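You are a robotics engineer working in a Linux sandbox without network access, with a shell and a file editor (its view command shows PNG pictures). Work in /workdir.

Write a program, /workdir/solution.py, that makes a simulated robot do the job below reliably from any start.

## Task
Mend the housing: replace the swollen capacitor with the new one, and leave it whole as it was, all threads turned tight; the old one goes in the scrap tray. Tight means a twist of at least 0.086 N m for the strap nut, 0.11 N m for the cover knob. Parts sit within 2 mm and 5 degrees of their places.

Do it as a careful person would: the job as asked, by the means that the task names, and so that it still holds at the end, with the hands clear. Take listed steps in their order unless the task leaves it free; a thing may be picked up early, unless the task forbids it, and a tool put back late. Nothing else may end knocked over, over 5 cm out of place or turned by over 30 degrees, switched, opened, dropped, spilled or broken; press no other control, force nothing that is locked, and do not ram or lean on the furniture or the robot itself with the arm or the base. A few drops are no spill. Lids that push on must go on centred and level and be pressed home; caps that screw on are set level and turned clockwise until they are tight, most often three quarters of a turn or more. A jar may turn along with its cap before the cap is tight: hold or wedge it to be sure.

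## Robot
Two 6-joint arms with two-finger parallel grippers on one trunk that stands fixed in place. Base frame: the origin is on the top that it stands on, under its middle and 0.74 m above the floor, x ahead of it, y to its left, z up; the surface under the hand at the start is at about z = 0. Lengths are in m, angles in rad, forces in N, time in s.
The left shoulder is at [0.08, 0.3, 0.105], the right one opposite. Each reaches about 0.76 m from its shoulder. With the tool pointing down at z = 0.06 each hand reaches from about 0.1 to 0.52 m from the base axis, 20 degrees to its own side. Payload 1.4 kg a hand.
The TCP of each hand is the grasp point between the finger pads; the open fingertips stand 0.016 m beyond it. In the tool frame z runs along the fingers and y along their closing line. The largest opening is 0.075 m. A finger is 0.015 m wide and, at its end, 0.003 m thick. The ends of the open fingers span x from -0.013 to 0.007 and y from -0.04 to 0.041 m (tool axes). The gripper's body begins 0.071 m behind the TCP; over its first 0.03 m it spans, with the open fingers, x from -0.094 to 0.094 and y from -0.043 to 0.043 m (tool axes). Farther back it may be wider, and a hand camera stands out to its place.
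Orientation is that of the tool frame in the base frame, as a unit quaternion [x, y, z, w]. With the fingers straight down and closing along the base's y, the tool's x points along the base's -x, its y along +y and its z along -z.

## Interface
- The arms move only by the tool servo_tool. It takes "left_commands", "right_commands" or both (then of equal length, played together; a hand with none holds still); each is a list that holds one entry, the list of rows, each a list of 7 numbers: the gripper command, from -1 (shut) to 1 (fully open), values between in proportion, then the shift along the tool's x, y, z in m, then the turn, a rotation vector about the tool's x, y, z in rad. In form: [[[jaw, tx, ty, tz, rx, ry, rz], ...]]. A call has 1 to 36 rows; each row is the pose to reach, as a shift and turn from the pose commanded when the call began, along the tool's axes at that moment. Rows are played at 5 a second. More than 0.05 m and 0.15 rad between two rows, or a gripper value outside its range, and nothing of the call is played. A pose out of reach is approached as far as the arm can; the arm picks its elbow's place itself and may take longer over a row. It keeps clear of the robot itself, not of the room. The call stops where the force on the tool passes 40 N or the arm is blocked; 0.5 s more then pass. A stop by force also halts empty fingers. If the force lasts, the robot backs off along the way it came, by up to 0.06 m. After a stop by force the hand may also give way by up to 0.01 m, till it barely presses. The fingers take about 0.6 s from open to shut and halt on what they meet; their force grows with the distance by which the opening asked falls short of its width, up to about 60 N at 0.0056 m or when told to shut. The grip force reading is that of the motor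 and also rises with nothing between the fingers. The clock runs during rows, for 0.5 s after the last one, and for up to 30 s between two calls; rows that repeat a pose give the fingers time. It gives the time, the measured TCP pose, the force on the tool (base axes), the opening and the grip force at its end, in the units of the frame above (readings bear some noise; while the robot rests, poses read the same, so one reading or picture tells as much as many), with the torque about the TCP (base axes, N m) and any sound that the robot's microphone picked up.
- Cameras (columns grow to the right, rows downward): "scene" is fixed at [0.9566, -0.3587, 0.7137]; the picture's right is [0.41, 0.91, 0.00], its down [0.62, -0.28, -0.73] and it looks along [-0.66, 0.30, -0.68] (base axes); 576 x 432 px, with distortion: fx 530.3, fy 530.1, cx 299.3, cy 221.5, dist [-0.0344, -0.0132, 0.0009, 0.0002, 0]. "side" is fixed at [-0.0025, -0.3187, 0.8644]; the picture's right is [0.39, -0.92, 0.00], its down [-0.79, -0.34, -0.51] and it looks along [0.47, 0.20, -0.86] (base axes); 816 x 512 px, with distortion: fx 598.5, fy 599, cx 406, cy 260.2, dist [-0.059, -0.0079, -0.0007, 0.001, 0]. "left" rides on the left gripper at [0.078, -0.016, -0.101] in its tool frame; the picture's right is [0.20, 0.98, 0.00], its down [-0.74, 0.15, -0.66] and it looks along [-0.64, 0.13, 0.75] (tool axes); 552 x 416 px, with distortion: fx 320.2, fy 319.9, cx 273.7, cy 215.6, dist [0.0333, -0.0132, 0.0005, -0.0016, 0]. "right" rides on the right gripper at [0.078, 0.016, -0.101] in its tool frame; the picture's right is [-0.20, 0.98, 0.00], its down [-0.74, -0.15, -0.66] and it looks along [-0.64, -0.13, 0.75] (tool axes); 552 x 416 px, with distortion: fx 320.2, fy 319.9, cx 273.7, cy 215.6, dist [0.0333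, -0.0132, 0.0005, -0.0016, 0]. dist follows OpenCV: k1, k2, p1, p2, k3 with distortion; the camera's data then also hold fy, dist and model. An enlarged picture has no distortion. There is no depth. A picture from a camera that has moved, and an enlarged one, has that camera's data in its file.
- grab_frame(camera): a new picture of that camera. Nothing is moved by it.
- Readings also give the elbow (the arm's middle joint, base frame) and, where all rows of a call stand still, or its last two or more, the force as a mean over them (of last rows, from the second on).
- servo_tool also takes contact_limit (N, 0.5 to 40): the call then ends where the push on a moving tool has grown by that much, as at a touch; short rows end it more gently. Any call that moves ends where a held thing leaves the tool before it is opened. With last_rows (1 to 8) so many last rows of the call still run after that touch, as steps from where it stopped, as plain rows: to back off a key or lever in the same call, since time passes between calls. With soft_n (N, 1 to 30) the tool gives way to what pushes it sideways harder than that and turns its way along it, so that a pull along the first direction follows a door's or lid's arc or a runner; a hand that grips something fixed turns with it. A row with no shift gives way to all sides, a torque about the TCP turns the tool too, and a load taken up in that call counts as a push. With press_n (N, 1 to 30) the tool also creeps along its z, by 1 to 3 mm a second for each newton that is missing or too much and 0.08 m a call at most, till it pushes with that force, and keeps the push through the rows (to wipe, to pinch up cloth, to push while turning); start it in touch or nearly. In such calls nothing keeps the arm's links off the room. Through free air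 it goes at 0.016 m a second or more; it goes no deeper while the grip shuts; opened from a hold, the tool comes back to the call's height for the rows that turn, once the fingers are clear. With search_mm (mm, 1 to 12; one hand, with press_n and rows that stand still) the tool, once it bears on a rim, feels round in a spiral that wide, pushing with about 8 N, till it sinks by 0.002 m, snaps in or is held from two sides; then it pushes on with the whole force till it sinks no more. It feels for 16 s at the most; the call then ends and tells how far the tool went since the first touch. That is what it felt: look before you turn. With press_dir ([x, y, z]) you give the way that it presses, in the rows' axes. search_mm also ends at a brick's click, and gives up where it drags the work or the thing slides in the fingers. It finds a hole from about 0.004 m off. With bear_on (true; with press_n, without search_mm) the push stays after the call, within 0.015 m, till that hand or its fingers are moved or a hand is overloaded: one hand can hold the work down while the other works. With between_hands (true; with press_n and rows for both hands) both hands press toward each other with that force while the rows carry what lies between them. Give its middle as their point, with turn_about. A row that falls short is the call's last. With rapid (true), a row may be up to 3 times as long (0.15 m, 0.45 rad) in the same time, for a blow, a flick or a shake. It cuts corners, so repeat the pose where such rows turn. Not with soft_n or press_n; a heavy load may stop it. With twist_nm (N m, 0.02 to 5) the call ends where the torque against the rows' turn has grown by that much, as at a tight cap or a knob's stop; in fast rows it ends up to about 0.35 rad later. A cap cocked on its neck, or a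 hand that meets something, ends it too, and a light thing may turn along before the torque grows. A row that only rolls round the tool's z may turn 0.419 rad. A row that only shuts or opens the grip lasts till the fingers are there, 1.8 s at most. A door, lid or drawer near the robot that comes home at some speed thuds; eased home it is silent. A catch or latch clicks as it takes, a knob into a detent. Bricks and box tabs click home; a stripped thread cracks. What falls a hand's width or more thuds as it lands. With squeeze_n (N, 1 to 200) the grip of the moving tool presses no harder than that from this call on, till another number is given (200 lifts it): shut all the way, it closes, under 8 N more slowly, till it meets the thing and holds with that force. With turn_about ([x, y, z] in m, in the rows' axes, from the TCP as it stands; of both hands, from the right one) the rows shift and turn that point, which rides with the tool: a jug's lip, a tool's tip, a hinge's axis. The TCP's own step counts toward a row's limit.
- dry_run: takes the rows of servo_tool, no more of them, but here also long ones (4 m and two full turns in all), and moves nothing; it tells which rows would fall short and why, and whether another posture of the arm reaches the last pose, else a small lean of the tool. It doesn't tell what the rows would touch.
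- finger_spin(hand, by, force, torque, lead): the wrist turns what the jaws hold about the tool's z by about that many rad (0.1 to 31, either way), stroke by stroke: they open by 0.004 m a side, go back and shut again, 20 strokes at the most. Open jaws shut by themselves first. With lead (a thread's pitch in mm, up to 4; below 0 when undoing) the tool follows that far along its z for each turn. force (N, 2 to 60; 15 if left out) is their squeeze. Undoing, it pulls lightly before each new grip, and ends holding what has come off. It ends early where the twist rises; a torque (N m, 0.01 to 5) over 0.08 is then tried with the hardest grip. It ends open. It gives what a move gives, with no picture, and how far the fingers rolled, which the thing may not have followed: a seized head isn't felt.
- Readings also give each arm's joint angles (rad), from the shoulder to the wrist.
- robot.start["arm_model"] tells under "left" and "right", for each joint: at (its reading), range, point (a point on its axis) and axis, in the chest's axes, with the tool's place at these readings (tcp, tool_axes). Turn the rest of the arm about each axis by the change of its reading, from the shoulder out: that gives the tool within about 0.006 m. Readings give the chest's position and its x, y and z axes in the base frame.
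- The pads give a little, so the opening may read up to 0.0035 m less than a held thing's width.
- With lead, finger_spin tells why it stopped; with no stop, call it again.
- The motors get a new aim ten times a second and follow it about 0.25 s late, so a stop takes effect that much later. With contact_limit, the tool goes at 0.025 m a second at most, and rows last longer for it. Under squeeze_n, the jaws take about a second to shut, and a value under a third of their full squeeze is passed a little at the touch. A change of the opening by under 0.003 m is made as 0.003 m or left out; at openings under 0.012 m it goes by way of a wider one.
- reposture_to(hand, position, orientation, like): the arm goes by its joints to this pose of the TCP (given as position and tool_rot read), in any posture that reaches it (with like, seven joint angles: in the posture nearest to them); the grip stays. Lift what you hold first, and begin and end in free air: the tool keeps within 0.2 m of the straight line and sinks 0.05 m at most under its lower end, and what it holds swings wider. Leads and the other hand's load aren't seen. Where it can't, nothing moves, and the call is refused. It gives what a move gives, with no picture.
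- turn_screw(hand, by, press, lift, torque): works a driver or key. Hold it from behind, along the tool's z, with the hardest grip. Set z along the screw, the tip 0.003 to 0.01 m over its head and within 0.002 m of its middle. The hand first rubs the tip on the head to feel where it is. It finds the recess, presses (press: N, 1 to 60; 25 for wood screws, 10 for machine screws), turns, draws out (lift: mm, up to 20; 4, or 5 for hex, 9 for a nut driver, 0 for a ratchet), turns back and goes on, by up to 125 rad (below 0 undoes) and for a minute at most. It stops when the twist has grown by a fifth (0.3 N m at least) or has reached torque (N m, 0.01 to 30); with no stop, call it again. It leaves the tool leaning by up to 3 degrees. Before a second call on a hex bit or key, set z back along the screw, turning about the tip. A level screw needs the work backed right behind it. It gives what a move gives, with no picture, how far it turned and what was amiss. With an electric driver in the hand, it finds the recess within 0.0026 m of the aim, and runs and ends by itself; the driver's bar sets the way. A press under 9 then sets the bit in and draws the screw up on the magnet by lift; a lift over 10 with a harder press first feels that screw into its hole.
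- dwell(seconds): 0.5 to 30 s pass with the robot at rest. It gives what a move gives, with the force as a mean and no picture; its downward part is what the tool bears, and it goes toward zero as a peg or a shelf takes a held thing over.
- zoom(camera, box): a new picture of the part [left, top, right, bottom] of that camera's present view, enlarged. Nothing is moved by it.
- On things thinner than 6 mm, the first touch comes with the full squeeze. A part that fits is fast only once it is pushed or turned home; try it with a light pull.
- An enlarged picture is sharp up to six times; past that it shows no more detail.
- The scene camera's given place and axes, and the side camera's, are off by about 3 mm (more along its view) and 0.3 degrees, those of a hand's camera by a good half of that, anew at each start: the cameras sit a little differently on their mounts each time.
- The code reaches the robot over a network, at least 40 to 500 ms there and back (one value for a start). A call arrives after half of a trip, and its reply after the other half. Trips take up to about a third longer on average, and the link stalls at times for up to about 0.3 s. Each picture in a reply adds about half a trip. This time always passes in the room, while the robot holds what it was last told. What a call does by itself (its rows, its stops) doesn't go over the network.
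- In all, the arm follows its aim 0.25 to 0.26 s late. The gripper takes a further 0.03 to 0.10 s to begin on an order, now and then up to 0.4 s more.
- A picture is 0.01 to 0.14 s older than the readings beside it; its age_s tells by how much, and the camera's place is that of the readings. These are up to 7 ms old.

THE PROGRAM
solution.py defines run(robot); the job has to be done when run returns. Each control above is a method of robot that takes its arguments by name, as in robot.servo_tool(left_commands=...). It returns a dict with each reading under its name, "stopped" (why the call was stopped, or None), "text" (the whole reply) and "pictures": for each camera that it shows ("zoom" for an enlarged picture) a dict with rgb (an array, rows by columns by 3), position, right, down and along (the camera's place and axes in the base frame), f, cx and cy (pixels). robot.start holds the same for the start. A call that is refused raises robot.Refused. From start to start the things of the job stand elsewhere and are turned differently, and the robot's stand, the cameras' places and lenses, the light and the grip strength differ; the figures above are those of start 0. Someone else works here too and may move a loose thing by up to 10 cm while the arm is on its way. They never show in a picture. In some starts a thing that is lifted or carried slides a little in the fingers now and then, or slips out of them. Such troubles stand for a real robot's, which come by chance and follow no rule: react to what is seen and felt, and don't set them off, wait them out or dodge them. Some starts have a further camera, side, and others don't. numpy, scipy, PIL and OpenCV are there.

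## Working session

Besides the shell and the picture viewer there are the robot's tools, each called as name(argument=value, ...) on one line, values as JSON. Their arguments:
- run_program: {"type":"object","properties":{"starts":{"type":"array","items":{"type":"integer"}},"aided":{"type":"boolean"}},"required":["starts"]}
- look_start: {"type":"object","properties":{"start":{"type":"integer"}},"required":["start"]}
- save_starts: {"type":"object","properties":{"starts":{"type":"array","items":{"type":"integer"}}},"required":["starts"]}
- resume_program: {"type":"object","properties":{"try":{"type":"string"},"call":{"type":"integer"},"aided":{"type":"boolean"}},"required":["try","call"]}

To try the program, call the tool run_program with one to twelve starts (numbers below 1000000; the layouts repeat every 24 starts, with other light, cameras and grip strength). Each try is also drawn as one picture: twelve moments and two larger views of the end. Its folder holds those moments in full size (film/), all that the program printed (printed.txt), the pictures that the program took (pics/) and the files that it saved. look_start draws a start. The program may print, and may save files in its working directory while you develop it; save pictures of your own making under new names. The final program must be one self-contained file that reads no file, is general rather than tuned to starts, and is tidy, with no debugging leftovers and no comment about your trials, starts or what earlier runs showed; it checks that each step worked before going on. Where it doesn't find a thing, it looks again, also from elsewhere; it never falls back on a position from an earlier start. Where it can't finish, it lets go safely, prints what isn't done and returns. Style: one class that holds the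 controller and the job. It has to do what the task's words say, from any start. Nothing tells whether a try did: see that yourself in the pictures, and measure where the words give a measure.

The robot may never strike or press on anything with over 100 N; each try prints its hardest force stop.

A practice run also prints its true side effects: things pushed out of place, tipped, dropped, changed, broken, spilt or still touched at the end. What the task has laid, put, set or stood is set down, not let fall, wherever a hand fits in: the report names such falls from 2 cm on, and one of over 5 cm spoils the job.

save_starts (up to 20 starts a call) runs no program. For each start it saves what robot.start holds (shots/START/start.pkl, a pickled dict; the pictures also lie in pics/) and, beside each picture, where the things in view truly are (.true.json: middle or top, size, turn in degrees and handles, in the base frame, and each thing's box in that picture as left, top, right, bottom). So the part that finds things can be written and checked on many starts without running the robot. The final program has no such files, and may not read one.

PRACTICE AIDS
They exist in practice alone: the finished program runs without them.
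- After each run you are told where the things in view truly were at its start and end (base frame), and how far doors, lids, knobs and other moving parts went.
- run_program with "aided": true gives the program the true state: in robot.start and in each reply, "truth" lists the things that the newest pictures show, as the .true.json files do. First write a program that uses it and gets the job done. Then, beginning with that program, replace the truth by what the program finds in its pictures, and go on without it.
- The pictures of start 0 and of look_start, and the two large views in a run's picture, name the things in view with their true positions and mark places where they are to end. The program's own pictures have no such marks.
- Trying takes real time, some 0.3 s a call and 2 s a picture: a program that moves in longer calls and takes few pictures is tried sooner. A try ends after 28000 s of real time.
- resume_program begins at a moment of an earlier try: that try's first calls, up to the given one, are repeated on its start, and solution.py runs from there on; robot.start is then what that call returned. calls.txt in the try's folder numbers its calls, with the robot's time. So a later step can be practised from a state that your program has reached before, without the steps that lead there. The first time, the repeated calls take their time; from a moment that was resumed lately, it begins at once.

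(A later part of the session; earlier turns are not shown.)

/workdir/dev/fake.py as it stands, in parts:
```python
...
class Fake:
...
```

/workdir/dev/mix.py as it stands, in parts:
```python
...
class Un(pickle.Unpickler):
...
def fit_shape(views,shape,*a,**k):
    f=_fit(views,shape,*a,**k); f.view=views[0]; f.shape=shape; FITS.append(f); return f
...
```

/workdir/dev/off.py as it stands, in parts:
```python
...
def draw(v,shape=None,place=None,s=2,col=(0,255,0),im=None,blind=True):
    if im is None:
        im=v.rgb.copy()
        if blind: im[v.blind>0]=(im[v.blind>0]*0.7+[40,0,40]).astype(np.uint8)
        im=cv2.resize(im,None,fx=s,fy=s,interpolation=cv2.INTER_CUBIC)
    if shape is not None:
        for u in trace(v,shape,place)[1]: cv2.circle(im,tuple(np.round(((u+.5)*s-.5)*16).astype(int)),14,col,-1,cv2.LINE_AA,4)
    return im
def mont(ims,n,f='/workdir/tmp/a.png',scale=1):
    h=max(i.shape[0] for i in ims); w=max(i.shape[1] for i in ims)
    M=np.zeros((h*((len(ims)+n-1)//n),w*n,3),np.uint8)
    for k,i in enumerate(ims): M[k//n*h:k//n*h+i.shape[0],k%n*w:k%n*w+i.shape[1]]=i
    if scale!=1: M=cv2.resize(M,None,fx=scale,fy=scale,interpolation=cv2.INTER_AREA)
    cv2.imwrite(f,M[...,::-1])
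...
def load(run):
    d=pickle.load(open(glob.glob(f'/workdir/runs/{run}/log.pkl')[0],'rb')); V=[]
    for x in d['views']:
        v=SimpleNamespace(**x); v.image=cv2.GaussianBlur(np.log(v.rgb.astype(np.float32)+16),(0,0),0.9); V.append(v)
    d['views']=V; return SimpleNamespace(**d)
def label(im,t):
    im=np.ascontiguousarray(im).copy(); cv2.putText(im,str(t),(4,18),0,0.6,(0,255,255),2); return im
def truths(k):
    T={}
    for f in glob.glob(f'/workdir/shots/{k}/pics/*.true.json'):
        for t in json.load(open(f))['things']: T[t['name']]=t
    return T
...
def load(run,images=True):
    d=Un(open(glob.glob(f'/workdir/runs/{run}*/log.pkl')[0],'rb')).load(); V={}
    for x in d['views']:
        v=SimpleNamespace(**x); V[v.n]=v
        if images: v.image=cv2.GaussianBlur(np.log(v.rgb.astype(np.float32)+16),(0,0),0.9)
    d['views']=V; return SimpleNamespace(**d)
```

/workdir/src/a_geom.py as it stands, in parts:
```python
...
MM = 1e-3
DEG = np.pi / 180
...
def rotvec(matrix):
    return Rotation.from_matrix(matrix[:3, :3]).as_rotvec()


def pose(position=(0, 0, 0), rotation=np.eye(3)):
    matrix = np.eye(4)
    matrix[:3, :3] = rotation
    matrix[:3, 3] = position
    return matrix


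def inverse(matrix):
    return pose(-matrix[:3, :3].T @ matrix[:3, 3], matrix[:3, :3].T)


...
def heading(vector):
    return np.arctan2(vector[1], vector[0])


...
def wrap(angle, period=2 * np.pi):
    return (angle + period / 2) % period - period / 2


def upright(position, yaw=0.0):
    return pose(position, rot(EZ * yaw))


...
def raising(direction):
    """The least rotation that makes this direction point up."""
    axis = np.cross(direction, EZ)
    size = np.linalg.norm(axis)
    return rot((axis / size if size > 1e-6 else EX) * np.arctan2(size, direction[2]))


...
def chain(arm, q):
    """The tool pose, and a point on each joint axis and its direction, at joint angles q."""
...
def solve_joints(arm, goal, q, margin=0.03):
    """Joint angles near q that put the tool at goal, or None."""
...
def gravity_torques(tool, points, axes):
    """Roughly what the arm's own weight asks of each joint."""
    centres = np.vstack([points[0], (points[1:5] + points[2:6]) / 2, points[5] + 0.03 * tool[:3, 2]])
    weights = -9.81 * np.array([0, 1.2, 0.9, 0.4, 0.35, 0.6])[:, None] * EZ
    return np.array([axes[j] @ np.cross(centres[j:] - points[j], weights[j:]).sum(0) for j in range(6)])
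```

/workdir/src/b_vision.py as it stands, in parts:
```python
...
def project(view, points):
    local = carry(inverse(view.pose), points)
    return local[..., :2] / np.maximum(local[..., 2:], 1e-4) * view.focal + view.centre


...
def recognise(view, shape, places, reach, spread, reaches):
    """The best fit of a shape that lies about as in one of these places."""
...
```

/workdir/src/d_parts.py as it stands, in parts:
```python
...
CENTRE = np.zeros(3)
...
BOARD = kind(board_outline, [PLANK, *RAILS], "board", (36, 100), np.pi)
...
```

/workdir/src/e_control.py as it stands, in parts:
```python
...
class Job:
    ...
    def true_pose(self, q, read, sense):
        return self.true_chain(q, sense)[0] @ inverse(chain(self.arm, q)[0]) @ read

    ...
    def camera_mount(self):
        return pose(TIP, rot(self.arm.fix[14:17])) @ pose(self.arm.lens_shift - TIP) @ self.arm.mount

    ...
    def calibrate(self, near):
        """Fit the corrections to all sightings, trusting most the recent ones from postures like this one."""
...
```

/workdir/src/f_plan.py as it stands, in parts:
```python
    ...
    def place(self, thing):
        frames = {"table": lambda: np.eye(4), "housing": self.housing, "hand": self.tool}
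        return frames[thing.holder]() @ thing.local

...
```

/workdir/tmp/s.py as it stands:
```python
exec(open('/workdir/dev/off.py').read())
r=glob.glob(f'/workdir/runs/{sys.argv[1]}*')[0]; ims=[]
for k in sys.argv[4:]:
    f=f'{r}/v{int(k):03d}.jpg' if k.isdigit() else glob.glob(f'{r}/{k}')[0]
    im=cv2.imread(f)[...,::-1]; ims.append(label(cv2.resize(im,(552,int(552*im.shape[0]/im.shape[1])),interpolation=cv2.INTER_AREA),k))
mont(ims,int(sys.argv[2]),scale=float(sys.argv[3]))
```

View /workdir/tmp/a.png

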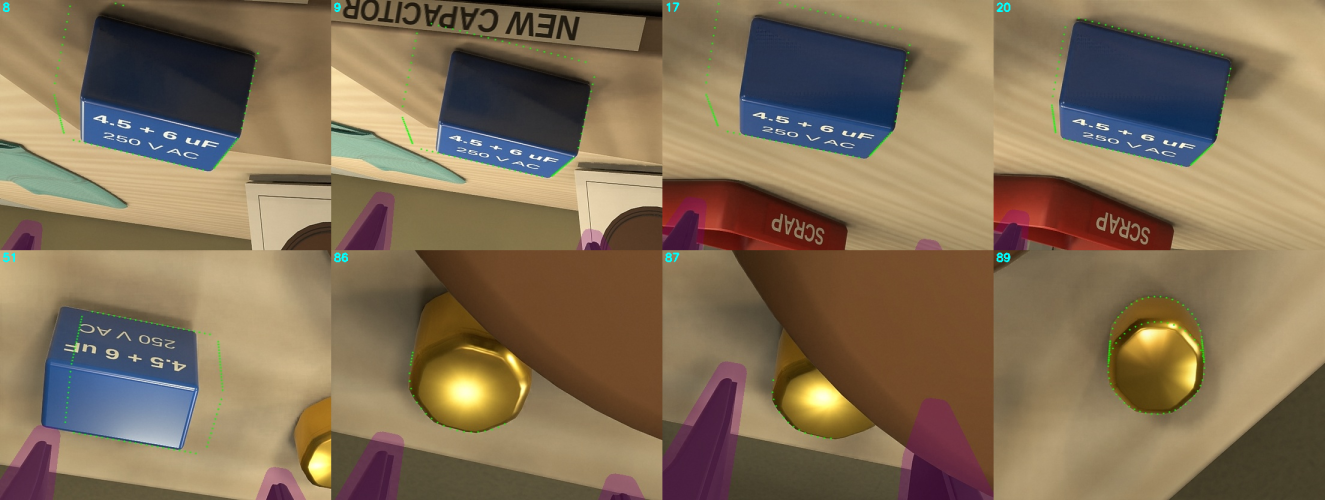

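```bash
cd /workdir; cat tmp/cal.py; cat dev/off.py; grep -v "stroke" runs/031_start12/trace.txt | cut -c1-150 | grep -v "sight_held" | head -70
```

```text
__name__='x'; exec(open('dev/fake.py').read())
def replay(run,start,shift=None,verbose=True,cls=Job):
    d=load(run,False); j=cls(Fake(start)); j.arm=j.arms[d.arm.side]; j.arm.lens_shift=getattr(d.arm,'lens_shift',shift); j.arm.guess[17:]=d.arm.guess[17:]; j.arm.fix[17:]=d.arm.fix[17:]; j.arm.mount=d.arm.mount
    out=[]
    for s in d.sightings:
        def err():
            P=j.true_pose(s.q,s.read,s.sense)@j.camera_mount()@s.seen; p=np.array([0,0,.08]) if s.information.trace()<0 else np.array([0,-.02,.06])
            return (carry(P,p)-carry(j.housing(),p))*1e3
        a=err(); j.sightings.append(s); j.calibrate(s.q); b=err()
        if not s.flat:
            out.append(np.r_[a,b])
            if verbose: print(len(j.sightings),'roll %4.0f'%(s.q[5]/DEG),a.round(1),b.round(1),'%.0f'%s.misfit)
    o=np.array(out[4:]); x=j.arm.fix; print(run,'rms before',np.sqrt((o**2).mean(0)),x[:11]/DEG,x[11:14]*1e3,x[14:17]/DEG); return j
"""offline helpers: exec(open('dev/off.py').read())"""
import sys,pickle,glob,json,time
exec(''.join(open(f).read() for f in sorted(glob.glob('/workdir/src/[a-d]_*.py'))))
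np.set_printoptions(precision=2, suppress=True, linewidth=170)
def toolof(rd,h): return pose(rd[h+'_position'],Rotation.from_quat(rd[h+'_tool_rot']).as_matrix())
def blindfingers(v,M,gap,grow=0.002):
    for s in finger_solids(gap):
        P=carry(M,s); L=carry(inverse(v.pose),P)
        paint(v,v.blind,P,grow*v.focal[0]/0.13)
def draw(v,shape=None,place=None,s=2,col=(0,255,0),im=None,blind=True):
    if im is None:
        im=v.rgb.copy()
        if blind: im[v.blind>0]=(im[v.blind>0]*0.7+[40,0,40]).astype(np.uint8)
        im=cv2.resize(im,None,fx=s,fy=s,interpolation=cv2.INTER_CUBIC)
    if shape is not None:
        for u in trace(v,shape,place)[1]: cv2.circle(im,tuple(np.round(((u+.5)*s-.5)*16).astype(int)),14,col,-1,cv2.LINE_AA,4)
    return im
def mont(ims,n,f='/workdir/tmp/a.png',scale=1):
    h=max(i.shape[0] for i in ims); w=max(i.shape[1] for i in ims)
    M=np.zeros((h*((len(ims)+n-1)//n),w*n,3),np.uint8)
    for k,i in enumerate(ims): M[k//n*h:k//n*h+i.shape[0],k%n*w:k%n*w+i.shape[1]]=i
    if scale!=1: M=cv2.resize(M,None,fx=scale,fy=scale,interpolation=cv2.INTER_AREA)
    cv2.imwrite(f,M[...,::-1])
def tune(items,shape,PD,keys,spread,its=4,reach=.0008,sd=1.0):
    """items: list of [view,place]; refines PD and the places"""
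    P0=dict(PD)
    for it in range(its):
        n=len(keys); A=np.eye(n)/sd**2; b=np.array([P0[k]-PD[k] for k in keys])/sd**2; back=[]; allg=[]
        for v,pl in items:
            rates,gaps,cl,gr=measure_edges(v,shape,pl,reach); X0=trace(v,shape,pl)[0]; D=[]
            H=np.zeros((n+6,n+6)); r=np.zeros(n+6)
            for k in keys:
                PD[k]+=1e-5; X1=trace(v,shape,pl)[0]; PD[k]-=1e-5
                if len(X1)!=len(X0) or len(gaps)==0: break
                D.append(((X1-X0)*rates[:,:3]).sum(1)/1e-5)
            else:
                no=np.hypot(.4*gr,.0001); Jm=np.c_[np.array(D).T,rates]; w=cl/(1+(gaps/no/2)**2)**2/no**2/4
                H=Jm.T@(Jm*w[:,None]); r=Jm.T@(gaps*w); allg.append(gaps[cl>.5])
            H[n:,n:]+=np.diag(1/np.square(spread)); Hi=np.linalg.inv(H[n:,n:]); K=H[:n,n:]@Hi
            A+=H[:n,:n]-K@H[n:,:n]; b+=r[:n]-K@r[n:]; back.append((Hi,H[n:,:n],r[n:]))
        d=np.linalg.solve(A,b)
        for k,x in zip(keys,d): PD[k]+=x
        for item,(Hi,B,r) in zip(items,back): item[1]=nudged(item[1],Hi@(r-B@d))
        print('median gap %.3f'%(np.median(np.abs(np.concatenate(allg)))*1000),{k:round(float(PD[k]),2) for k in keys})
    print('sd',dict(zip(keys,np.sqrt(np.diag(np.linalg.inv(A))).round(2).tolist())))
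def load(run):
    d=pickle.load(open(glob.glob(f'/workdir/runs/{run}/log.pkl')[0],'rb')); V=[]
    for x in d['views']:
        v=SimpleNamespace(**x); v.image=cv2.GaussianBlur(np.log(v.rgb.astype(np.float32)+16),(0,0),0.9); V.append(v)
    d['views']=V; return SimpleNamespace(**d)
def label(im,t):
    im=np.ascontiguousarray(im).copy(); cv2.putText(im,str(t),(4,18),0,0.6,(0,255,255),2); return im
def truths(k):
    T={}
    for f in glob.glob(f'/workdir/shots/{k}/pics/*.true.json'):
        for t in json.load(open(f))['things']: T[t['name']]=t
    return T
KINDS={k:globals()[k] for k in 'HOUSING TRAY BOARD LEAFLET COVER KNOB NUT STRAP CAPACITOR SWOLLEN'.split()}
class Un(pickle.Unpickler):
    def persistent_load(s,k): return KINDS[k]
def load(run,images=True):
    d=Un(open(glob.glob(f'/workdir/runs/{run}*/log.pkl')[0],'rb')).load(); V={}
    for x in d['views']:
        v=SimpleNamespace(**x); V[v.n]=v
        if images: v.image=cv2.GaussianBlur(np.log(v.rgb.astype(np.float32)+16),(0,0),0.9)
    d['views']=V; return SimpleNamespace(**d)
0 0 == STEP 0 find the things real 0
2 0 == STEP 1 choose an arm real 14
3 12 == STEP 2 measure the housing real 17
6 16   find_camera   sup 0.93 n84 v1
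7 16   sight_housing  housing d[ 0.1 -1.8  0. ] r[0. 0. 0.] sup 0.98 n135 v2 err[ 5.  0. -1.] mis 0
9 20   sight_housing  housing d[-0.2  0.3  0. ] r[0.  0.  0.1] sup 0.95 n132 v3 err[ 4.  1. -1.] mis 1
11 26   sight_housing  housing d[ 0.8 -2.4  0. ] r[0.  0.  0.3] sup 0.93 n139 v4 err[ 5. -2. -1.] mis 6
13 29   sight_housing  housing d[ 0.1 -0.1  0. ] r[ 0.  0. -0.] sup 0.97 n126 v5 err[ 5. -2. -1.] mis 0
13 29 == STEP 3 stand the new capacitor ready real 27
18 36   sight_flat  board d[12.1 -8.9  0. ] r[0.  0.  0.5] sup 0.82 n221 v6 err[ 6. -6.  0.]
19 36   spot  new capacitor d[-13.9 -17.9  19. ] r[45.7 97.8 98.6] sup 0.99 n118 v7 err[ 7. -5. -2.]
22 44   sight  new capacitor d[-0.3  0.8  0.6] r[ 0.8 -0.8  0.6] sup 0.99 n138 v8 err[ 6. -4. -1.]
24 46   sight  new capacitor d[-1.1 -0.  -0.2] r[-0.2 -0.1  0.2] sup 0.92 n138 v9 err[ 5. -4. -1.]
29 53  grasp new capacitor 36.2/37.0 lean 28
35 75  release new capacitor table [82.4 73.2 13.9] tilt 90
39 79   sight  new capacitor d[ 0.3 -0.8 -0. ] r[0.4 1.6 0.6] sup 0.97 n129 v12 err[ 3. -9.  4.]
42 88   sight  new capacitor d[ 2.   4.6 -2.3] r[-0.9  0.2 -0.4] sup 0.97 n102 v13 err[ 6. -4.  1.]
44 90   sight  new capacitor d[-0.7 -1.  -0.1] r[ 1.1 -0.2  0.1] sup 1.00 n102 v14 err[ 5. -5.  1.]
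49 97  grasp new capacitor 37.2/37.5 lean 51
55 112  release new capacitor table [154.1 122.9   0.7] tilt 0
59 117   sight  new capacitor d[-0.6  0.9  0. ] r[0.  0.  0.2] sup 0.94 n102 v17 err[ 1. -3.  0.]
59 117 == STEP 4 take the knob off real 99
62 127   sight_housing  housing d[-0.5  1.1  0. ] r[0.  0.  0.2] sup 0.99 n115 v18 err[ 6. -3. -1.] mis 0
71 143   sight_housing  housing d[-0.  -0.1  0. ] r[ 0.  0. -0.] sup 0.94 n107 v19 err[ 6. -3. -1.] mis 1
84 182   sight_housing  housing d[-0.1  0.3  0. ] r[ 0.  0. -0.] sup 0.97 n106 v20 err[ 6. -3. -1.] mis 3
96 221   sight_housing  housing d[-0. -0.  0.] r[0. 0. 0.] sup 0.96 n112 v21 err[ 6. -3. -1.] mis 1
106 250  release knob table [108.6 -50.5   3.3] tilt 0
109 254 == STEP 5 take the cover off real 211
112 258   sight_housing  housing d[ 0.1 -0.3  0. ] r[ 0.  0. -0.] sup 0.94 n104 v23 err[ 6. -3. -1.] mis 1
119 267  grasp cover 26.2/28.0 lean 18
125 278  release cover table [249.7 174.5  -1. ] tilt 0
131 286   sight_housing  housing d[-0.1  0.2  0. ] r[  -0.    -0.  -123.5] sup 0.94 n448 v25 err[ 6. -3. -1.] mis 2
133 290   sight_housing  housing d[ 0.1 -0.3  0. ] r[ 0.  0. -0.] sup 0.94 n464 v26 err[ 6. -3. -1.] mis 1
135 296   sight_housing  housing d[ 0.4 -0.9  0. ] r[0. 0. 0.] sup 0.92 n482 v27 err[ 6. -4. -1.] mis 8
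137 300   sight_housing  housing d[-0.2  0.3  0. ] r[0.  0.  0.2] sup 0.95 n458 v28 err[ 6. -4. -1.] mis 2
137 300 == STEP 6 take the nut 1 off real 240
140 307   sight_housing  housing d[-0.8  1.3  0. ] r[0.  0.  0.4] sup 0.93 n420 v29 err[ 5. -2. -1.] mis 6
149 323   sight_housing  housing d[-0.1 -0.1  0. ] r[0.  0.  0.3] sup 0.93 n408 v30 err[ 5. -3. -1.] mis 6
161 361   sight_housing  housing d[-0.1  0.3  0. ] r[ 0.   0.  -0.1] sup 0.92 n404 v31 err[ 5. -2. -1.] mis 4
172 399   sight_housing  housing d[0.2 0.  0. ] r[ 0.   0.  -0.2] sup 0.93 n405 v32 err[ 5. -2. -1.] mis 2
184 429  release nut 1 table [288.9  84.5  -2.2] tilt 0
187 433 == STEP 7 take the nut 2 off real 326
190 440   sight_housing  housing d[ 0.3 -1.   0. ] r[0.  0.  0.1] sup 0.97 n280 v34 err[ 6. -3. -1.] mis 35
199 456   sight_housing  housing d[0.  0.2 0. ] r[ 0.   0.  -0.4] sup 0.95 n296 v35 err[ 6. -3. -1.] mis 27
211 493   sight_housing  housing d[-0.3  0.8  0. ] r[ 0.   0.  -0.1] sup 0.89 n296 v36 err[ 6. -3. -1.] mis 41
222 532   sight_housing  housing d[ 0.4 -0.5  0. ] r[ 0.   0.  -0.1] sup 0.88 n296 v37 err[ 6. -4. -1.] mis 19
233 559  release nut 2 table [89.1 93.8  1.3] tilt 0
236 563 == STEP 8 take the strap off real 408
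239 567   sight_housing  housing d[-0.1  0.2  0. ] r[0.  0.  0.3] sup 0.86 n477 v39 err[ 6. -4. -1.] mis 7
246 576  grasp strap 23.2/23.5 lean 5
253 587  release strap table [143.9 -99.8   1.8] tilt 0
256 591 == STEP 9 put the old capacitor in the tray real 425
259 596   sight_housing  housing d[-0.1  0.2  0. ] r[0.  0.  0.3] sup 0.89 n431 v41 err[ 6. -3. -1.] mis 49
265 603  grasp old capacitor 37.0/37.5 lean 6
266 605    call None heard: pop F [ 0.   1.7 -1.7] Tz -0.02
269 610   sight_flat  tray d[ 9.4 -6.8  0. ] r[  0.    0.  100.8] sup 0.70 n151 v42 err[-3.  2. -0.]
269 610   spot  tray d[-4.6 -2.8  0. ] r[ 0.   0.  -0.1] sup 0.70 n151 v42 err[-3.  2. -0.]
274 618  release old capacitor table [235.1 365.    2.2] tilt 0
277 622 == STEP 10 fit the new capacitor real 445
280 627   sight  new capacitor d[ 3.  -2.4  0.1] r[0.  0.  0.4] sup 1.00 n102 v44 err[ 4. -6.  0.]
282 629   sight  new capacitor d[-0.2  0.3 -0.3] r[ 0.   0.  -0.1] sup 1.00 n102 v45 err[ 4. -5.  0.]
287 636  grasp new capacitor 37.0/37.5 lean 6
291 642   sight_housing  housing d[-0.2  0.4  0. ] r[0.  0.  0.1] sup 0.92 n492 v47 err[ 7. -5. -1.] mis 16
295 649   press 7 -> 4.0 off [-0.6 -0.6] F [ 0.6 -1.4  8.8]
296 652    call None heard: snap F [-1.1  2.3 15.1] Tz -0.02
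296 652   press 22 -> -0.2 off [-0.9 -0. ] F [-1.1  2.3 15.1]
296 652  release new capacitor housing [  0.  -31.2  18. ] tilt 0
299 656 == STEP 11 fit the strap real 467
302 660   sight  strap d[ 1.3  0.3 -0.8] r[ 0.   0.  -1.2] sup 0.99 n177 v48 err[ 7. -6.  1.]
304 662   sight  strap d[-0.3  0.3  0.2] r[0. 0. 0.] sup 1.00 n168 v49 err[ 7. -6.  1.]
```

```bash
cd /workdir; cat dev/fake.py | head -70; cat > tmp/t6.py <<'E'
exec(open('tmp/cal.py').read())
np.set_printoptions(precision=2,suppress=True,linewidth=190)
run,start=sys.argv[1],int(sys.argv[2])
d=load(run,False)
ck=Un(open(glob.glob(f'runs/{run}*/4.ck')[0],'rb')).load()
S=ck['sightings']; A=ck['arm']
for skip in (False,True):
    j=Job(Fake(start)); j.arm=j.arms[A.side]; j.arm.lens_shift=A.lens_shift; j.arm.guess[17:]=A.guess[17:]; j.arm.fix[17:]=A.guess[17:]; j.arm.mount=A.mount
    for s in S:
        if skip and s.flat: continue
        P0=j.true_pose(s.q,s.read,s.sense)@j.camera_mount()@s.seen
        j.sightings.append(s); j.calibrate(s.q); P=j.true_pose(s.q,s.read,s.sense)@j.camera_mount()@s.seen
        print(s.flat,s.q.round(2),'before',(P0[:3,3]*1e3).round(1),(rotvec(raising(P0[:3,2]))[:2]/DEG),'after',(P[:3,3]*1e3).round(1),'mis %.0f'%s.misfit); print('     ',j.arm.fix[:11]/DEG,j.arm.fix[17:19]*1e3)
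print(d.truth['brown switch housing'] if 'brown switch housing' in d.truth else [ (k,v.get('centre')) for k,v in d.truth.items()])
E
python3 tmp/t6.py 031_start8 8
```

```text
"""kinematic stand-in for planning tests"""
exec(open('/workdir/dev/off.py').read()); exec(''.join(open(f).read() for f in sorted(glob.glob('/workdir/src/[e-y]_*.py'))))
class Fake:
    class Refused(Exception): pass
    def __init__(s,k,side=True):
        s.start=pickle.load(open(f'/workdir/shots/{k}/start.pkl','rb')); s.rd={a:b for a,b in s.start.items()}; s.cmd={}; s.n=0; s.turns={}
        if not side: s.start['pictures'].pop('side')
    def grab_frame(s,camera): return s.start
    def servo_tool(s,left_commands=None,right_commands=None,**o):
        j=s.job; h='left' if left_commands else 'right'; rows=np.array((left_commands or right_commands)[0]); arm=j.arms[h]; s.n+=1
        q=np.array(s.rd[h+'_joint angles'])[JOINTS]; C=s.cmd.get(h,chain(arm,q)[0]); last=np.zeros(6); stop=None; gap=s.rd[h+'_finger_gap']
        assert 1<=len(rows)<=36
        for r in rows:
            d=r[1:]-last; last=r[1:]; k=3 if o.get('rapid') else 1
            assert np.linalg.norm(d[:3])<=.05*k and np.linalg.norm(rotvec(rot(r[4:])@rot(r[4:]-d[3:]).T))<=.15*k,('row',d)
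            want=(r[0]+1)*.0375; T=j.true_chain(q)[0]; near=None
            if j.held: near=j.held
            elif want<gap:
                c=[t for t in j.things.values() if hasattr(t.kind,'hold') and not(t.holder=='housing' and j.closed() and t.name not in('knob','cover'))]
                near=min(c,key=lambda t:np.linalg.norm(carry(j.place(t),[0,0,t.kind.hold if j.place(t)[2,2]>.99 else t.kind.middle[2]])-carry(T,[0,0,.012])),default=None)
            else: near=getattr(s,'near',None)
            w=0
            if near:
                P=carry(inverse(T)@j.place(near),np.vstack([skin(x,.003) for x in near.kind.solids[-1:]])); P=P[(np.abs(P[:,0])<.009)&(np.abs(P[:,2]-.008)<.007)&(np.abs(P[:,1])<.04)]
                w=np.ptp(P[:,1])-.001 if len(P) else 0
                if j.place(near)[2,2]>.99 and np.linalg.norm(carry(j.place(near),near.kind.hold*EZ)-carry(T,[0,0,.012]))<.012: w=near.kind.width-.001
                if j.held: w=j.held.width
            s.near=near if want<w else None
            gap=max(want,min(w,gap))
            G=C@pose(r[1:4],rot(r[4:])); qc=solve_joints(arm,G,q,-.02)
            if qc is None: print('   SHORT'); continue
            q1=q+np.sign(qc-q)*(np.abs(qc-q)-SLACK).clip(0); T1=j.true_chain(q1)[0]; dz=0; t=s.near
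            if t is not None:
                L=j.held.local if j.held else None
                if t.kind.pitch and (t.holder=='housing' or j.held and np.linalg.norm((T1@L)[:2,3]-j.home(t)[:2,3])<.004):
                    u=s.turns.get(t.name,0.); z=(T1@L)[2,3]-j.home(t)[2,3] if j.held else carry(T1,[0,0,.012])[2]-t.kind.hold-j.home(t)[2,3]
                    if u<6 or z<t.kind.rest+.0005: u+=wrap(facing(T1)-facing(T))/2/np.pi
                    if u<-.01:
                        assert 'twist_nm' in o,'overtight'; stop='twist'; s.turns[t.name]=-.009; break
                    s.turns[t.name]=u=min(u,6); dz=u*t.kind.pitch-z
                    if u>=6: dz=max(dz,0)
                elif j.held:
                    P=T1@L; floor=.004 if j.in_tray(t) else 0
                    dz=max(0,floor-carry(P,t.kind.skin)[:,2].min())
                    if hasattr(t,'seat') and np.linalg.norm(P[:2,3]-j.home(t)[:2,3])<.004: dz=max(dz,j.home(t)[2,3]-P[2,3])
            if dz:
                q2=solve_joints(arm,shifted(chain(arm,q1)[0],dz*EZ),q1,-.02); q1=q1 if q2 is None else q2
            q=q1; s.rd['t']+=.2
        s.cmd[h]=G if not stop else chain(arm,q)[0]; a=np.zeros(7); a[JOINTS]=q
        s.rd=dict(s.rd,t=s.rd['t']+.9,stopped=stop,text='',**{h+'_joint angles':a,h+'_position':chain(arm,q)[0][:3,3],h+'_finger_gap':gap})
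        return s.rd
def true_place(t,kind):
    R=rot(EZ*t['yaw']*DEG)@rot(EX*t['tilt']*DEG); return pose(np.array(t['centre'])-R@kind.middle,R)
class FakeJob(Job):
    def __init__(s,k,side=True):
        r=Fake(k,side); r.job=s; super().__init__(r); s.T=truths(k); s.log=[]; s.t0=time.time(); s.looks=0
    def look(s,*a): s.looks+=1; s.robot.rd['t']+=.6; return s.arm.lens
    def find_camera(s): return True
    def map_table(s,views):
        if views[0] is not s.arm.lens: super().map_table(views)
    def take_stock(s):
        V=s.room_views(); s.survey(V); T=s.T
        if 'new capacitor' not in s.things: s.things['new capacitor']=SimpleNamespace(name='new capacitor',kind=CAPACITOR,holder='table',local=pose(np.array(T.get('new capacitor',T['spares board'])['centre'])*(1,1,0)),sure=False)
        for n,tn,kind in(('tray','scrap tray',TRAY),('board','spares board',BOARD)):
            if tn in T: s.things[n]=SimpleNamespace(name=n,kind=kind,holder='table',local=flattened(true_place(T[tn],kind)),sure=True)
        s.map_table(V)
    def sight_housing(s,reach=0,view=None):
        s.looks+=1; s.robot.rd['t']+=.6
        if not s.closed() and not s.yaw_known:
            p=s.housing(); s.move_housing(upright(p[:3,3],s.T['brown switch housing']['yaw']*DEG)); s.things['cover'].seat=inverse(s.housing())@p@s.things['cover'].seat; s.yaw_known=True
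False [ 1.04  0.28  1.36  1.5   1.57 -0.  ] before [203.7  40.3  -2.6] [-0.21  1.22] after [205.6  46.5  -0. ] mis 0
      [-1.92 -0.26 -0.14  0.83 -1.05 -1.26  0.05  0.12  0.3   1.1  -0.12] [205.58  46.47]
False [0.94 0.15 1.51 1.45 1.59 1.08] before [208.4  45.8  -0.4] [1.15 0.19] after [205.2  48.1  -0. ] mis 5
      [-1.57  0.57 -1.1   1.71 -1.06 -3.48  0.05  0.11  0.3   1.1  -0.14] [205.18  48.22]
False [ 1.22  0.13  1.53  1.43  1.6  -0.99] before [203.2  46.2   0.2] [ 0.54 -0.11] after [203.9  50.1  -0. ] mis 1
      [-1.65  0.33 -0.73  1.74 -0.85 -3.28  0.05  0.12  0.3   1.09 -0.14] [203.99  50.18]
False [1.08 0.24 1.45 1.4  1.59 0.06] before [203.7  50.   -0.7] [ 0.32 -0.27] after [203.9  50.3  -0.2] mis 3
      [-1.57  0.21 -0.68  1.78 -0.78 -3.62  0.05  0.12  0.31  1.09 -0.13] [203.93  50.61]
True [ 2.49 -0.05  1.94  1.23  1.58  0.06] before [-148.7  159.3    7.7] [ 0.49 -0.62] after [-140.8  165.8    3.7] mis 88
      [-1.53 -1.7   2.09  1.31 -0.76 -3.58  0.01  0.13  0.31  1.1  -0.14] [199.36  58.49]
True [ 2.46 -0.06  1.92  1.24  1.58  0.05] before [-140.6  165.6    3.6] [ 0.33 -0.37] after [-136.1  169.4    1.4] mis 13
      [-1.52 -2.8   3.62  1.09 -0.72 -3.55 -0.02  0.14  0.31  1.1  -0.13] [196.8   63.03]
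False [ 1.04  0.28  1.36  1.5   1.57 -0.  ] before [203.7  40.3  -2.6] [-0.21  1.22] after [205.6  46.5  -0. ] mis 0
      [-1.92 -0.26 -0.14  0.83 -1.05 -1.26  0.05  0.12  0.3   1.1  -0.12] [205.58  46.47]
False [0.94 0.15 1.51 1.45 1.59 1.08] before [208.4  45.8  -0.4] [1.15 0.19] after [205.2  48.1  -0. ] mis 5
      [-1.57  0.57 -1.1   1.71 -1.06 -3.48  0.05  0.11  0.3   1.1  -0.14] [205.18  48.22]
False [ 1.22  0.13  1.53  1.43  1.6  -0.99] before [203.2  46.2   0.2] [ 0.54 -0.11] after [203.9  50.1  -0. ] mis 1
      [-1.65  0.33 -0.73  1.74 -0.85 -3.28  0.05  0.12  0.3   1.09 -0.14] [203.99  50.18]
False [1.08 0.24 1.45 1.4  1.59 0.06] before [203.7  50.   -0.7] [ 0.32 -0.27] after [203.9  50.3  -0.2] mis 3
      [-1.57  0.21 -0.68  1.78 -0.78 -3.62  0.05  0.12  0.31  1.09 -0.13] [203.93  50.61]
{'name': 'brown switch housing', 'centre': [0.205, 0.049, 0.049], 'size': [0.14, 0.14, 0.097], 'yaw': 166.0, 'tilt': 0, 'foot_top_z': [0.0, 0.097]}
```

```bash
cd /workdir; cat > tmp/t7.py <<'E'
exec(open('tmp/cal.py').read())
np.set_printoptions(precision=2,suppress=True,linewidth=190)
def table(run,start,ckn):
    d=load(run,False); T=truths(start)
    ck=Un(open(glob.glob(f'runs/{run}*/{ckn}.ck')[0],'rb')).load()
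    S=ck['sightings']; A=d.arm; j=Job(Fake(start)); j.arm=A
    h=T['brown switch housing']
    for s in S:
        P=j.true_pose(s.q,s.read,s.sense)@j.camera_mount()@s.seen
        if s.flat:
            t=min((T[n] for n in('spares board','scrap tray') if n in T),key=lambda t:np.linalg.norm(np.array(t['centre'])-P[:3,3]))
            y=heading(P[:3,0]); G=upright(np.array(t['centre'])*(1,1,0),y+wrap(t['yaw']*DEG-y,np.pi/2))
        else: G=upright(np.array(h['centre'])*(1,1,0),heading(P[:3,0]))
        tool=G@inverse(s.seen)@inverse(j.camera_mount())@pose(-A.fix[11:14])
        tool=tool@inverse(s.read)@chain(A,s.q)[0]
        q=solve_joints(A,tool,s.q,-.5)
        print('F' if s.flat else ' ',s.q,'%4.1f'%s.sense,'dq',(q-s.q)/DEG,'tq',gravity_torques(*chain(A,s.q))[1:5])
table(sys.argv[1],int(sys.argv[2]),sys.argv[3])
E
python3 tmp/t7.py 031_start8 8 4; python3 tmp/t7.py 031_start6 6 99;  python3 tmp/t7.py 031_start19 19 99; python3 tmp/t7.py 031_start12 12 4;  python3 tmp/s.py 031_start8 2 1 6 10
```

```text
  [ 1.04  0.28  1.36  1.5   1.57 -0.  ]  1.0 dq [-1.83 -0.21  0.64  0.8  -1.09 -3.36] tq [6.56 4.53 0.15 0.  ]
  [0.94 0.15 1.51 1.45 1.59 1.08] -1.0 dq [-0.98  1.07 -1.02  2.17 -0.34 -2.65] tq [ 5.72  4.59  0.18 -0.01]
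  [ 1.22  0.13  1.53  1.43  1.59 -0.99]  1.0 dq [-1.99  0.79 -0.54  1.91 -1.05 -3.5 ] tq [ 5.59  4.61  0.2  -0.01]
  [1.08 0.24 1.45 1.4  1.59 0.06] -1.0 dq [-1.16  0.83 -0.7   1.96 -0.45 -2.84] tq [ 6.41  4.63  0.21 -0.01]
  [ 0.36  0.3   1.31  1.4   1.57 -0.  ]  1.0 dq [-0.69  2.87 -3.87  4.28  0.2   0.32] tq [6.85 4.68 0.31 0.  ]
  [ 0.51  0.34  1.29  1.46  1.57 -1.07]  1.0 dq [-1.36  2.02 -2.96  3.53 -0.4  -0.34] tq [7.03 4.59 0.21 0.  ]
  [0.26 0.33 1.31 1.45 1.57 1.06] -1.0 dq [-0.4   2.38 -3.37  3.83  0.06  0.35] tq [ 6.96  4.6   0.21 -0.  ]
  [ 0.38  0.45  1.19  1.44  1.57 -0.02]  1.0 dq [-0.68  2.49 -3.73  4.05  0.36  0.33] tq [7.8  4.61 0.22 0.  ]
F [0.28 0.99 0.78 0.59 1.51 1.72] -1.0 dq [-0.41  3.   -5.14  5.41 -0.44  0.45] tq [11.62  5.45  1.    0.02]
F [0.26 1.11 0.43 0.93 1.52 1.71] -1.0 dq [ 0.58 -0.99  3.75  0.07  2.31 -0.31] tq [11.83  5.2   0.9   0.02]
  [ 0.16  0.37  1.22  1.42  1.57 -0.  ]  1.0 dq [-1.08  3.03 -4.02  4.21 -1.05  0.36] tq [7.31 4.67 0.33 0.  ]
  [ 0.29  0.37  1.25  1.48  1.59 -1.09]  1.0 dq [-1.63  2.21 -2.96  3.39 -1.09 -0.21] tq [ 7.21  4.57  0.2  -0.01]
  [0.06 0.35 1.26 1.48 1.59 1.02] -1.0 dq [-0.46  2.67 -3.58  3.65 -0.7   0.71] tq [ 7.13  4.58  0.21 -0.01]
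  [ 0.17  0.48  1.13  1.47  1.58 -0.05]  1.0 dq [-0.85  2.39 -3.5   3.6  -0.56  0.57] tq [ 8.02  4.59  0.22 -0.01]
F [0.14 0.87 0.88 0.73 1.53 1.67] -1.0 dq [  0.66   6.7  -12.87  10.57   1.18   2.82] tq [10.99  5.34  0.9   0.01]
F [0.12 0.78 1.02 0.67 1.52 1.69] -1.0 dq [ 0.75  1.1  -1.77  4.13  2.34  2.42] tq [10.57  5.36  0.91  0.02]
F [0.13 1.19 0.3  1.23 1.54 1.7 ] -1.0 dq [ 0.34 -2.55  3.68  0.28  1.1   3.03] tq [11.75  4.89  0.66  0.01]
  [ 1.08  0.15  1.5   1.36  1.57 -0.01]  1.0 dq [-0.2  -1.16  1.86 -0.48 -1.19  5.12] tq [ 5.84  4.71  0.31 -0.  ]
  [0.95 0.22 1.43 1.49 1.6  1.06] -1.0 dq [ 0.53 -1.82  2.43 -0.9  -0.54  5.8 ] tq [ 6.13  4.55  0.16 -0.01]
  [ 1.24  0.22  1.45  1.48  1.58 -1.12]  1.0 dq [-0.52 -1.74  2.76 -1.31 -1.92  4.82] tq [ 6.14  4.55  0.15 -0.01]
  [ 1.1   0.33  1.34  1.46  1.6  -0.06] -1.0 dq [-0.08 -1.33  2.38 -0.98 -1.3   5.2 ] tq [ 6.98  4.57  0.16 -0.01]
F [1.09 0.89 0.62 1.36 1.57 1.63] -1.0 dq [-0.53 -2.56  6.48 -2.93 -1.56  4.09] tq [10.48  4.74  0.48  0.  ]Traceback (most recent call last):
  File "/workdir/tmp/t7.py", line 18, in <module>
    table(sys.argv[1],int(sys.argv[2]),sys.argv[3])
    ~~~~~^^^^^^^^^^^^^^^^^^^^^^^^^^^^^^^^^^^^^^^^^^
  File "/workdir/tmp/t7.py", line 17, in table
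    print('F' if s.flat else ' ',s.q,'%4.1f'%s.sense,'dq',(q-s.q)/DEG,'tq',gravity_torques(*chain(A,s.q))[1:5])
                                                           ~^~~~
TypeError: unsupported operand type(s) for -: 'NoneType' and 'float'
```

View /workdir/tmp/a.png

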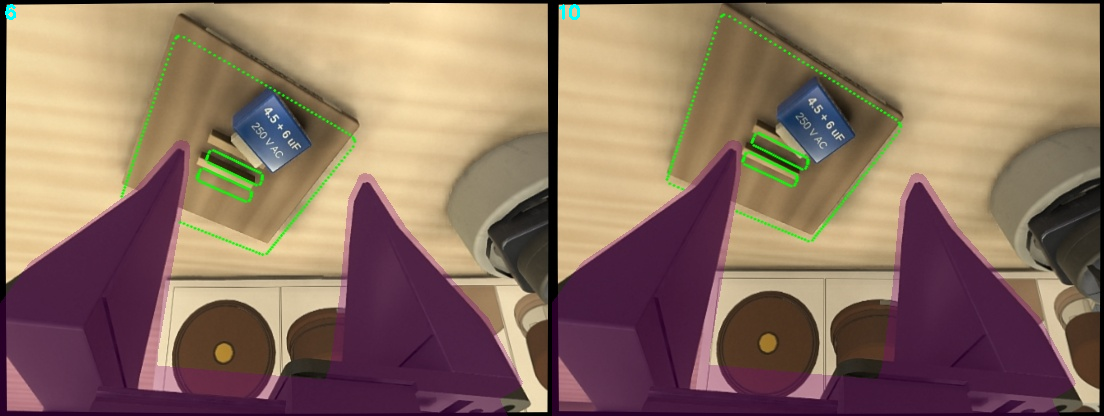

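```bash
cd /workdir; cat > tmp/t8.py <<'E'
exec(open('tmp/cal.py').read())
np.set_printoptions(precision=1,suppress=True,linewidth=190)
ims=[]
for run,start,ns in (('031_start8',8,(6,10)),('031_start6',6,(6,16)),('031_start19',19,(6,10,14)),('031_start12',12,(6,))):
    d=load(run); T=truths(start); b=T['spares board']; print(b['centre'],b['size'],T.get('new capacitor',{}).get('centre'))
    for n in ns:
        v=d.views[n]; place=upright(np.array(b['centre'])*(1,1,0),b['yaw']*DEG)
        turns = [place @ upright(CENTRE, yaw) for yaw in np.arange(0, np.pi, 9 * DEG)]
        fit = recognise(v, BOARD.outline, turns, .025, np.r_[0.01, 0.01, 0.005, 0.02, 0.02, 0.1], np.array([6, 4, 2, 1.5]) * MM)
        f2=fit_shape([v],BOARD.outline,fit.place,np.r_[[.05]*3,.2,.2,.2],np.array([3,2,1.5,1,1])*MM)
        print(run,n,'%.2f'%fit.support,(fit.place[:3,3]-place[:3,3])*1e3,'%.2f'%f2.support,(f2.place[:3,3]-place[:3,3])*1e3,rotvec(raising(f2.place[:3,2]))/DEG,'sd',np.sqrt(np.diag(np.linalg.inv(f2.information)))[:3]*1e3)
        im=draw(v,BOARD.outline,f2.place); c=(project(v,f2.place[:3,3])*2).astype(int); c=np.clip(c,(300,280),(1104-300,832-280)); ims.append(label(im[c[1]-280:c[1]+280,c[0]-300:c[0]+300],run[4:]+' %d'%n))
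mont(ims,4,scale=.75)
E
python3 tmp/t8.py
```

```text
Traceback (most recent call last):
  File "/workdir/tmp/t8.py", line 5, in <module>
    d=load(run); T=truths(start); b=T['spares board']; print(b['centre'],b['size'],T.get('new capacitor',{}).get('centre'))
                                    ~^^^^^^^^^^^^^^^^
KeyError: 'spares board'
```

View /workdir/tmp/a.png

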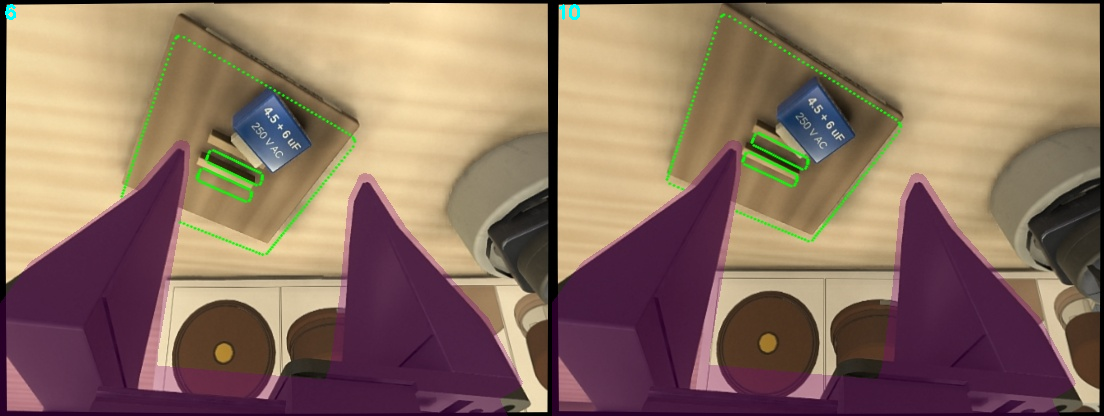

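```bash
cd /workdir; sed -i 's/T=truths(start)/T=d.truth/' tmp/t8.py tmp/t7.py; python3 tmp/t8.py; python3 tmp/t7.py 031_start8 8 4
```

```text
[-0.139, 0.166, 0.01] [0.12, 0.12, 0.02] [0.213, 0.079, 0.037]
031_start8 6 0.75 [-1.8 -0.2  3.7] 0.72 [-1.8 -0.2  3.7] [ 0.3 -0.4  0. ] sd [0.1 0.1 0.3]
031_start8 10 0.75 [2.9 3.4 1.4] 0.70 [2.9 3.3 1.4] [ 0.2 -0.2  0. ] sd [0.1 0.1 0.2]
[0.706, -0.083, 0.01] [0.12, 0.12, 0.02] [0.754, -0.056, 0.021]
031_start6 6 0.68 [ -3.5 -10.4   0. ] 0.69 [ -3.3 -10.4  -0.1] [ 0.1 -0.2  0. ] sd [0.2 0.1 0.3]
031_start6 16 0.68 [ 0.9 -9.  -1. ] 0.70 [ 1.1 -9.1 -1.7] [0.6 0.6 0. ] sd [0.1 0.1 0.2]
[0.657, -0.094, 0.01] [0.12, 0.12, 0.02] [0.712, -0.16, 0.014]
031_start19 6 0.81 [-10.6  -2.7   1. ] 0.79 [-10.6  -2.6   1.2] [-0.7 -0.5  0. ] sd [0.1 0.1 0.5]
031_start19 10 0.62 [-4.5  0.2  3.9] 0.59 [-4.4  0.9  7.1] [-4.3  1.4  0. ] sd [0.3 0.3 1.3]
031_start19 14 0.85 [-9.7 -2.1 -2.7] 0.85 [-9.7 -2.1 -2.5] [-0.8 -1.6  0. ] sd [0.1 0.2 0.6]
[0.227, -0.203, 0.01] [0.12, 0.12, 0.02] [0.171, 0.049, 0.037]
031_start12 6 0.82 [ 6.1 -6.1  0.2] 0.80 [ 6.1 -6.1  0.2] [-0.3  0.6  0. ] sd [0.1 0.1 0.3]
  [ 1.04  0.28  1.36  1.5   1.57 -0.  ]  1.0 dq [-1.83 -0.21  0.64  0.8  -1.09 -3.36] tq [6.56 4.53 0.15 0.  ]
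  [0.94 0.15 1.51 1.45 1.59 1.08] -1.0 dq [-0.98  1.07 -1.02  2.17 -0.34 -2.65] tq [ 5.72  4.59  0.18 -0.01]
  [ 1.22  0.13  1.53  1.43  1.59 -0.99]  1.0 dq [-1.99  0.79 -0.54  1.91 -1.05 -3.5 ] tq [ 5.59  4.61  0.2  -0.01]
  [1.08 0.24 1.45 1.4  1.59 0.06] -1.0 dq [-1.16  0.83 -0.7   1.96 -0.45 -2.84] tq [ 6.41  4.63  0.21 -0.01]
F [ 2.49 -0.05  1.94  1.23  1.58  0.06]  1.0 dq [-1.67 -1.35  3.11  0.78 -0.71 -4.2 ] tq [ 4.23  4.62  0.18 -0.  ]
F [ 2.46 -0.06  1.93  1.24  1.58  0.05]  1.0 dq [-1.65 -1.24  3.    0.84 -0.74 -4.43] tq [ 4.21  4.64  0.2  -0.  ]
```

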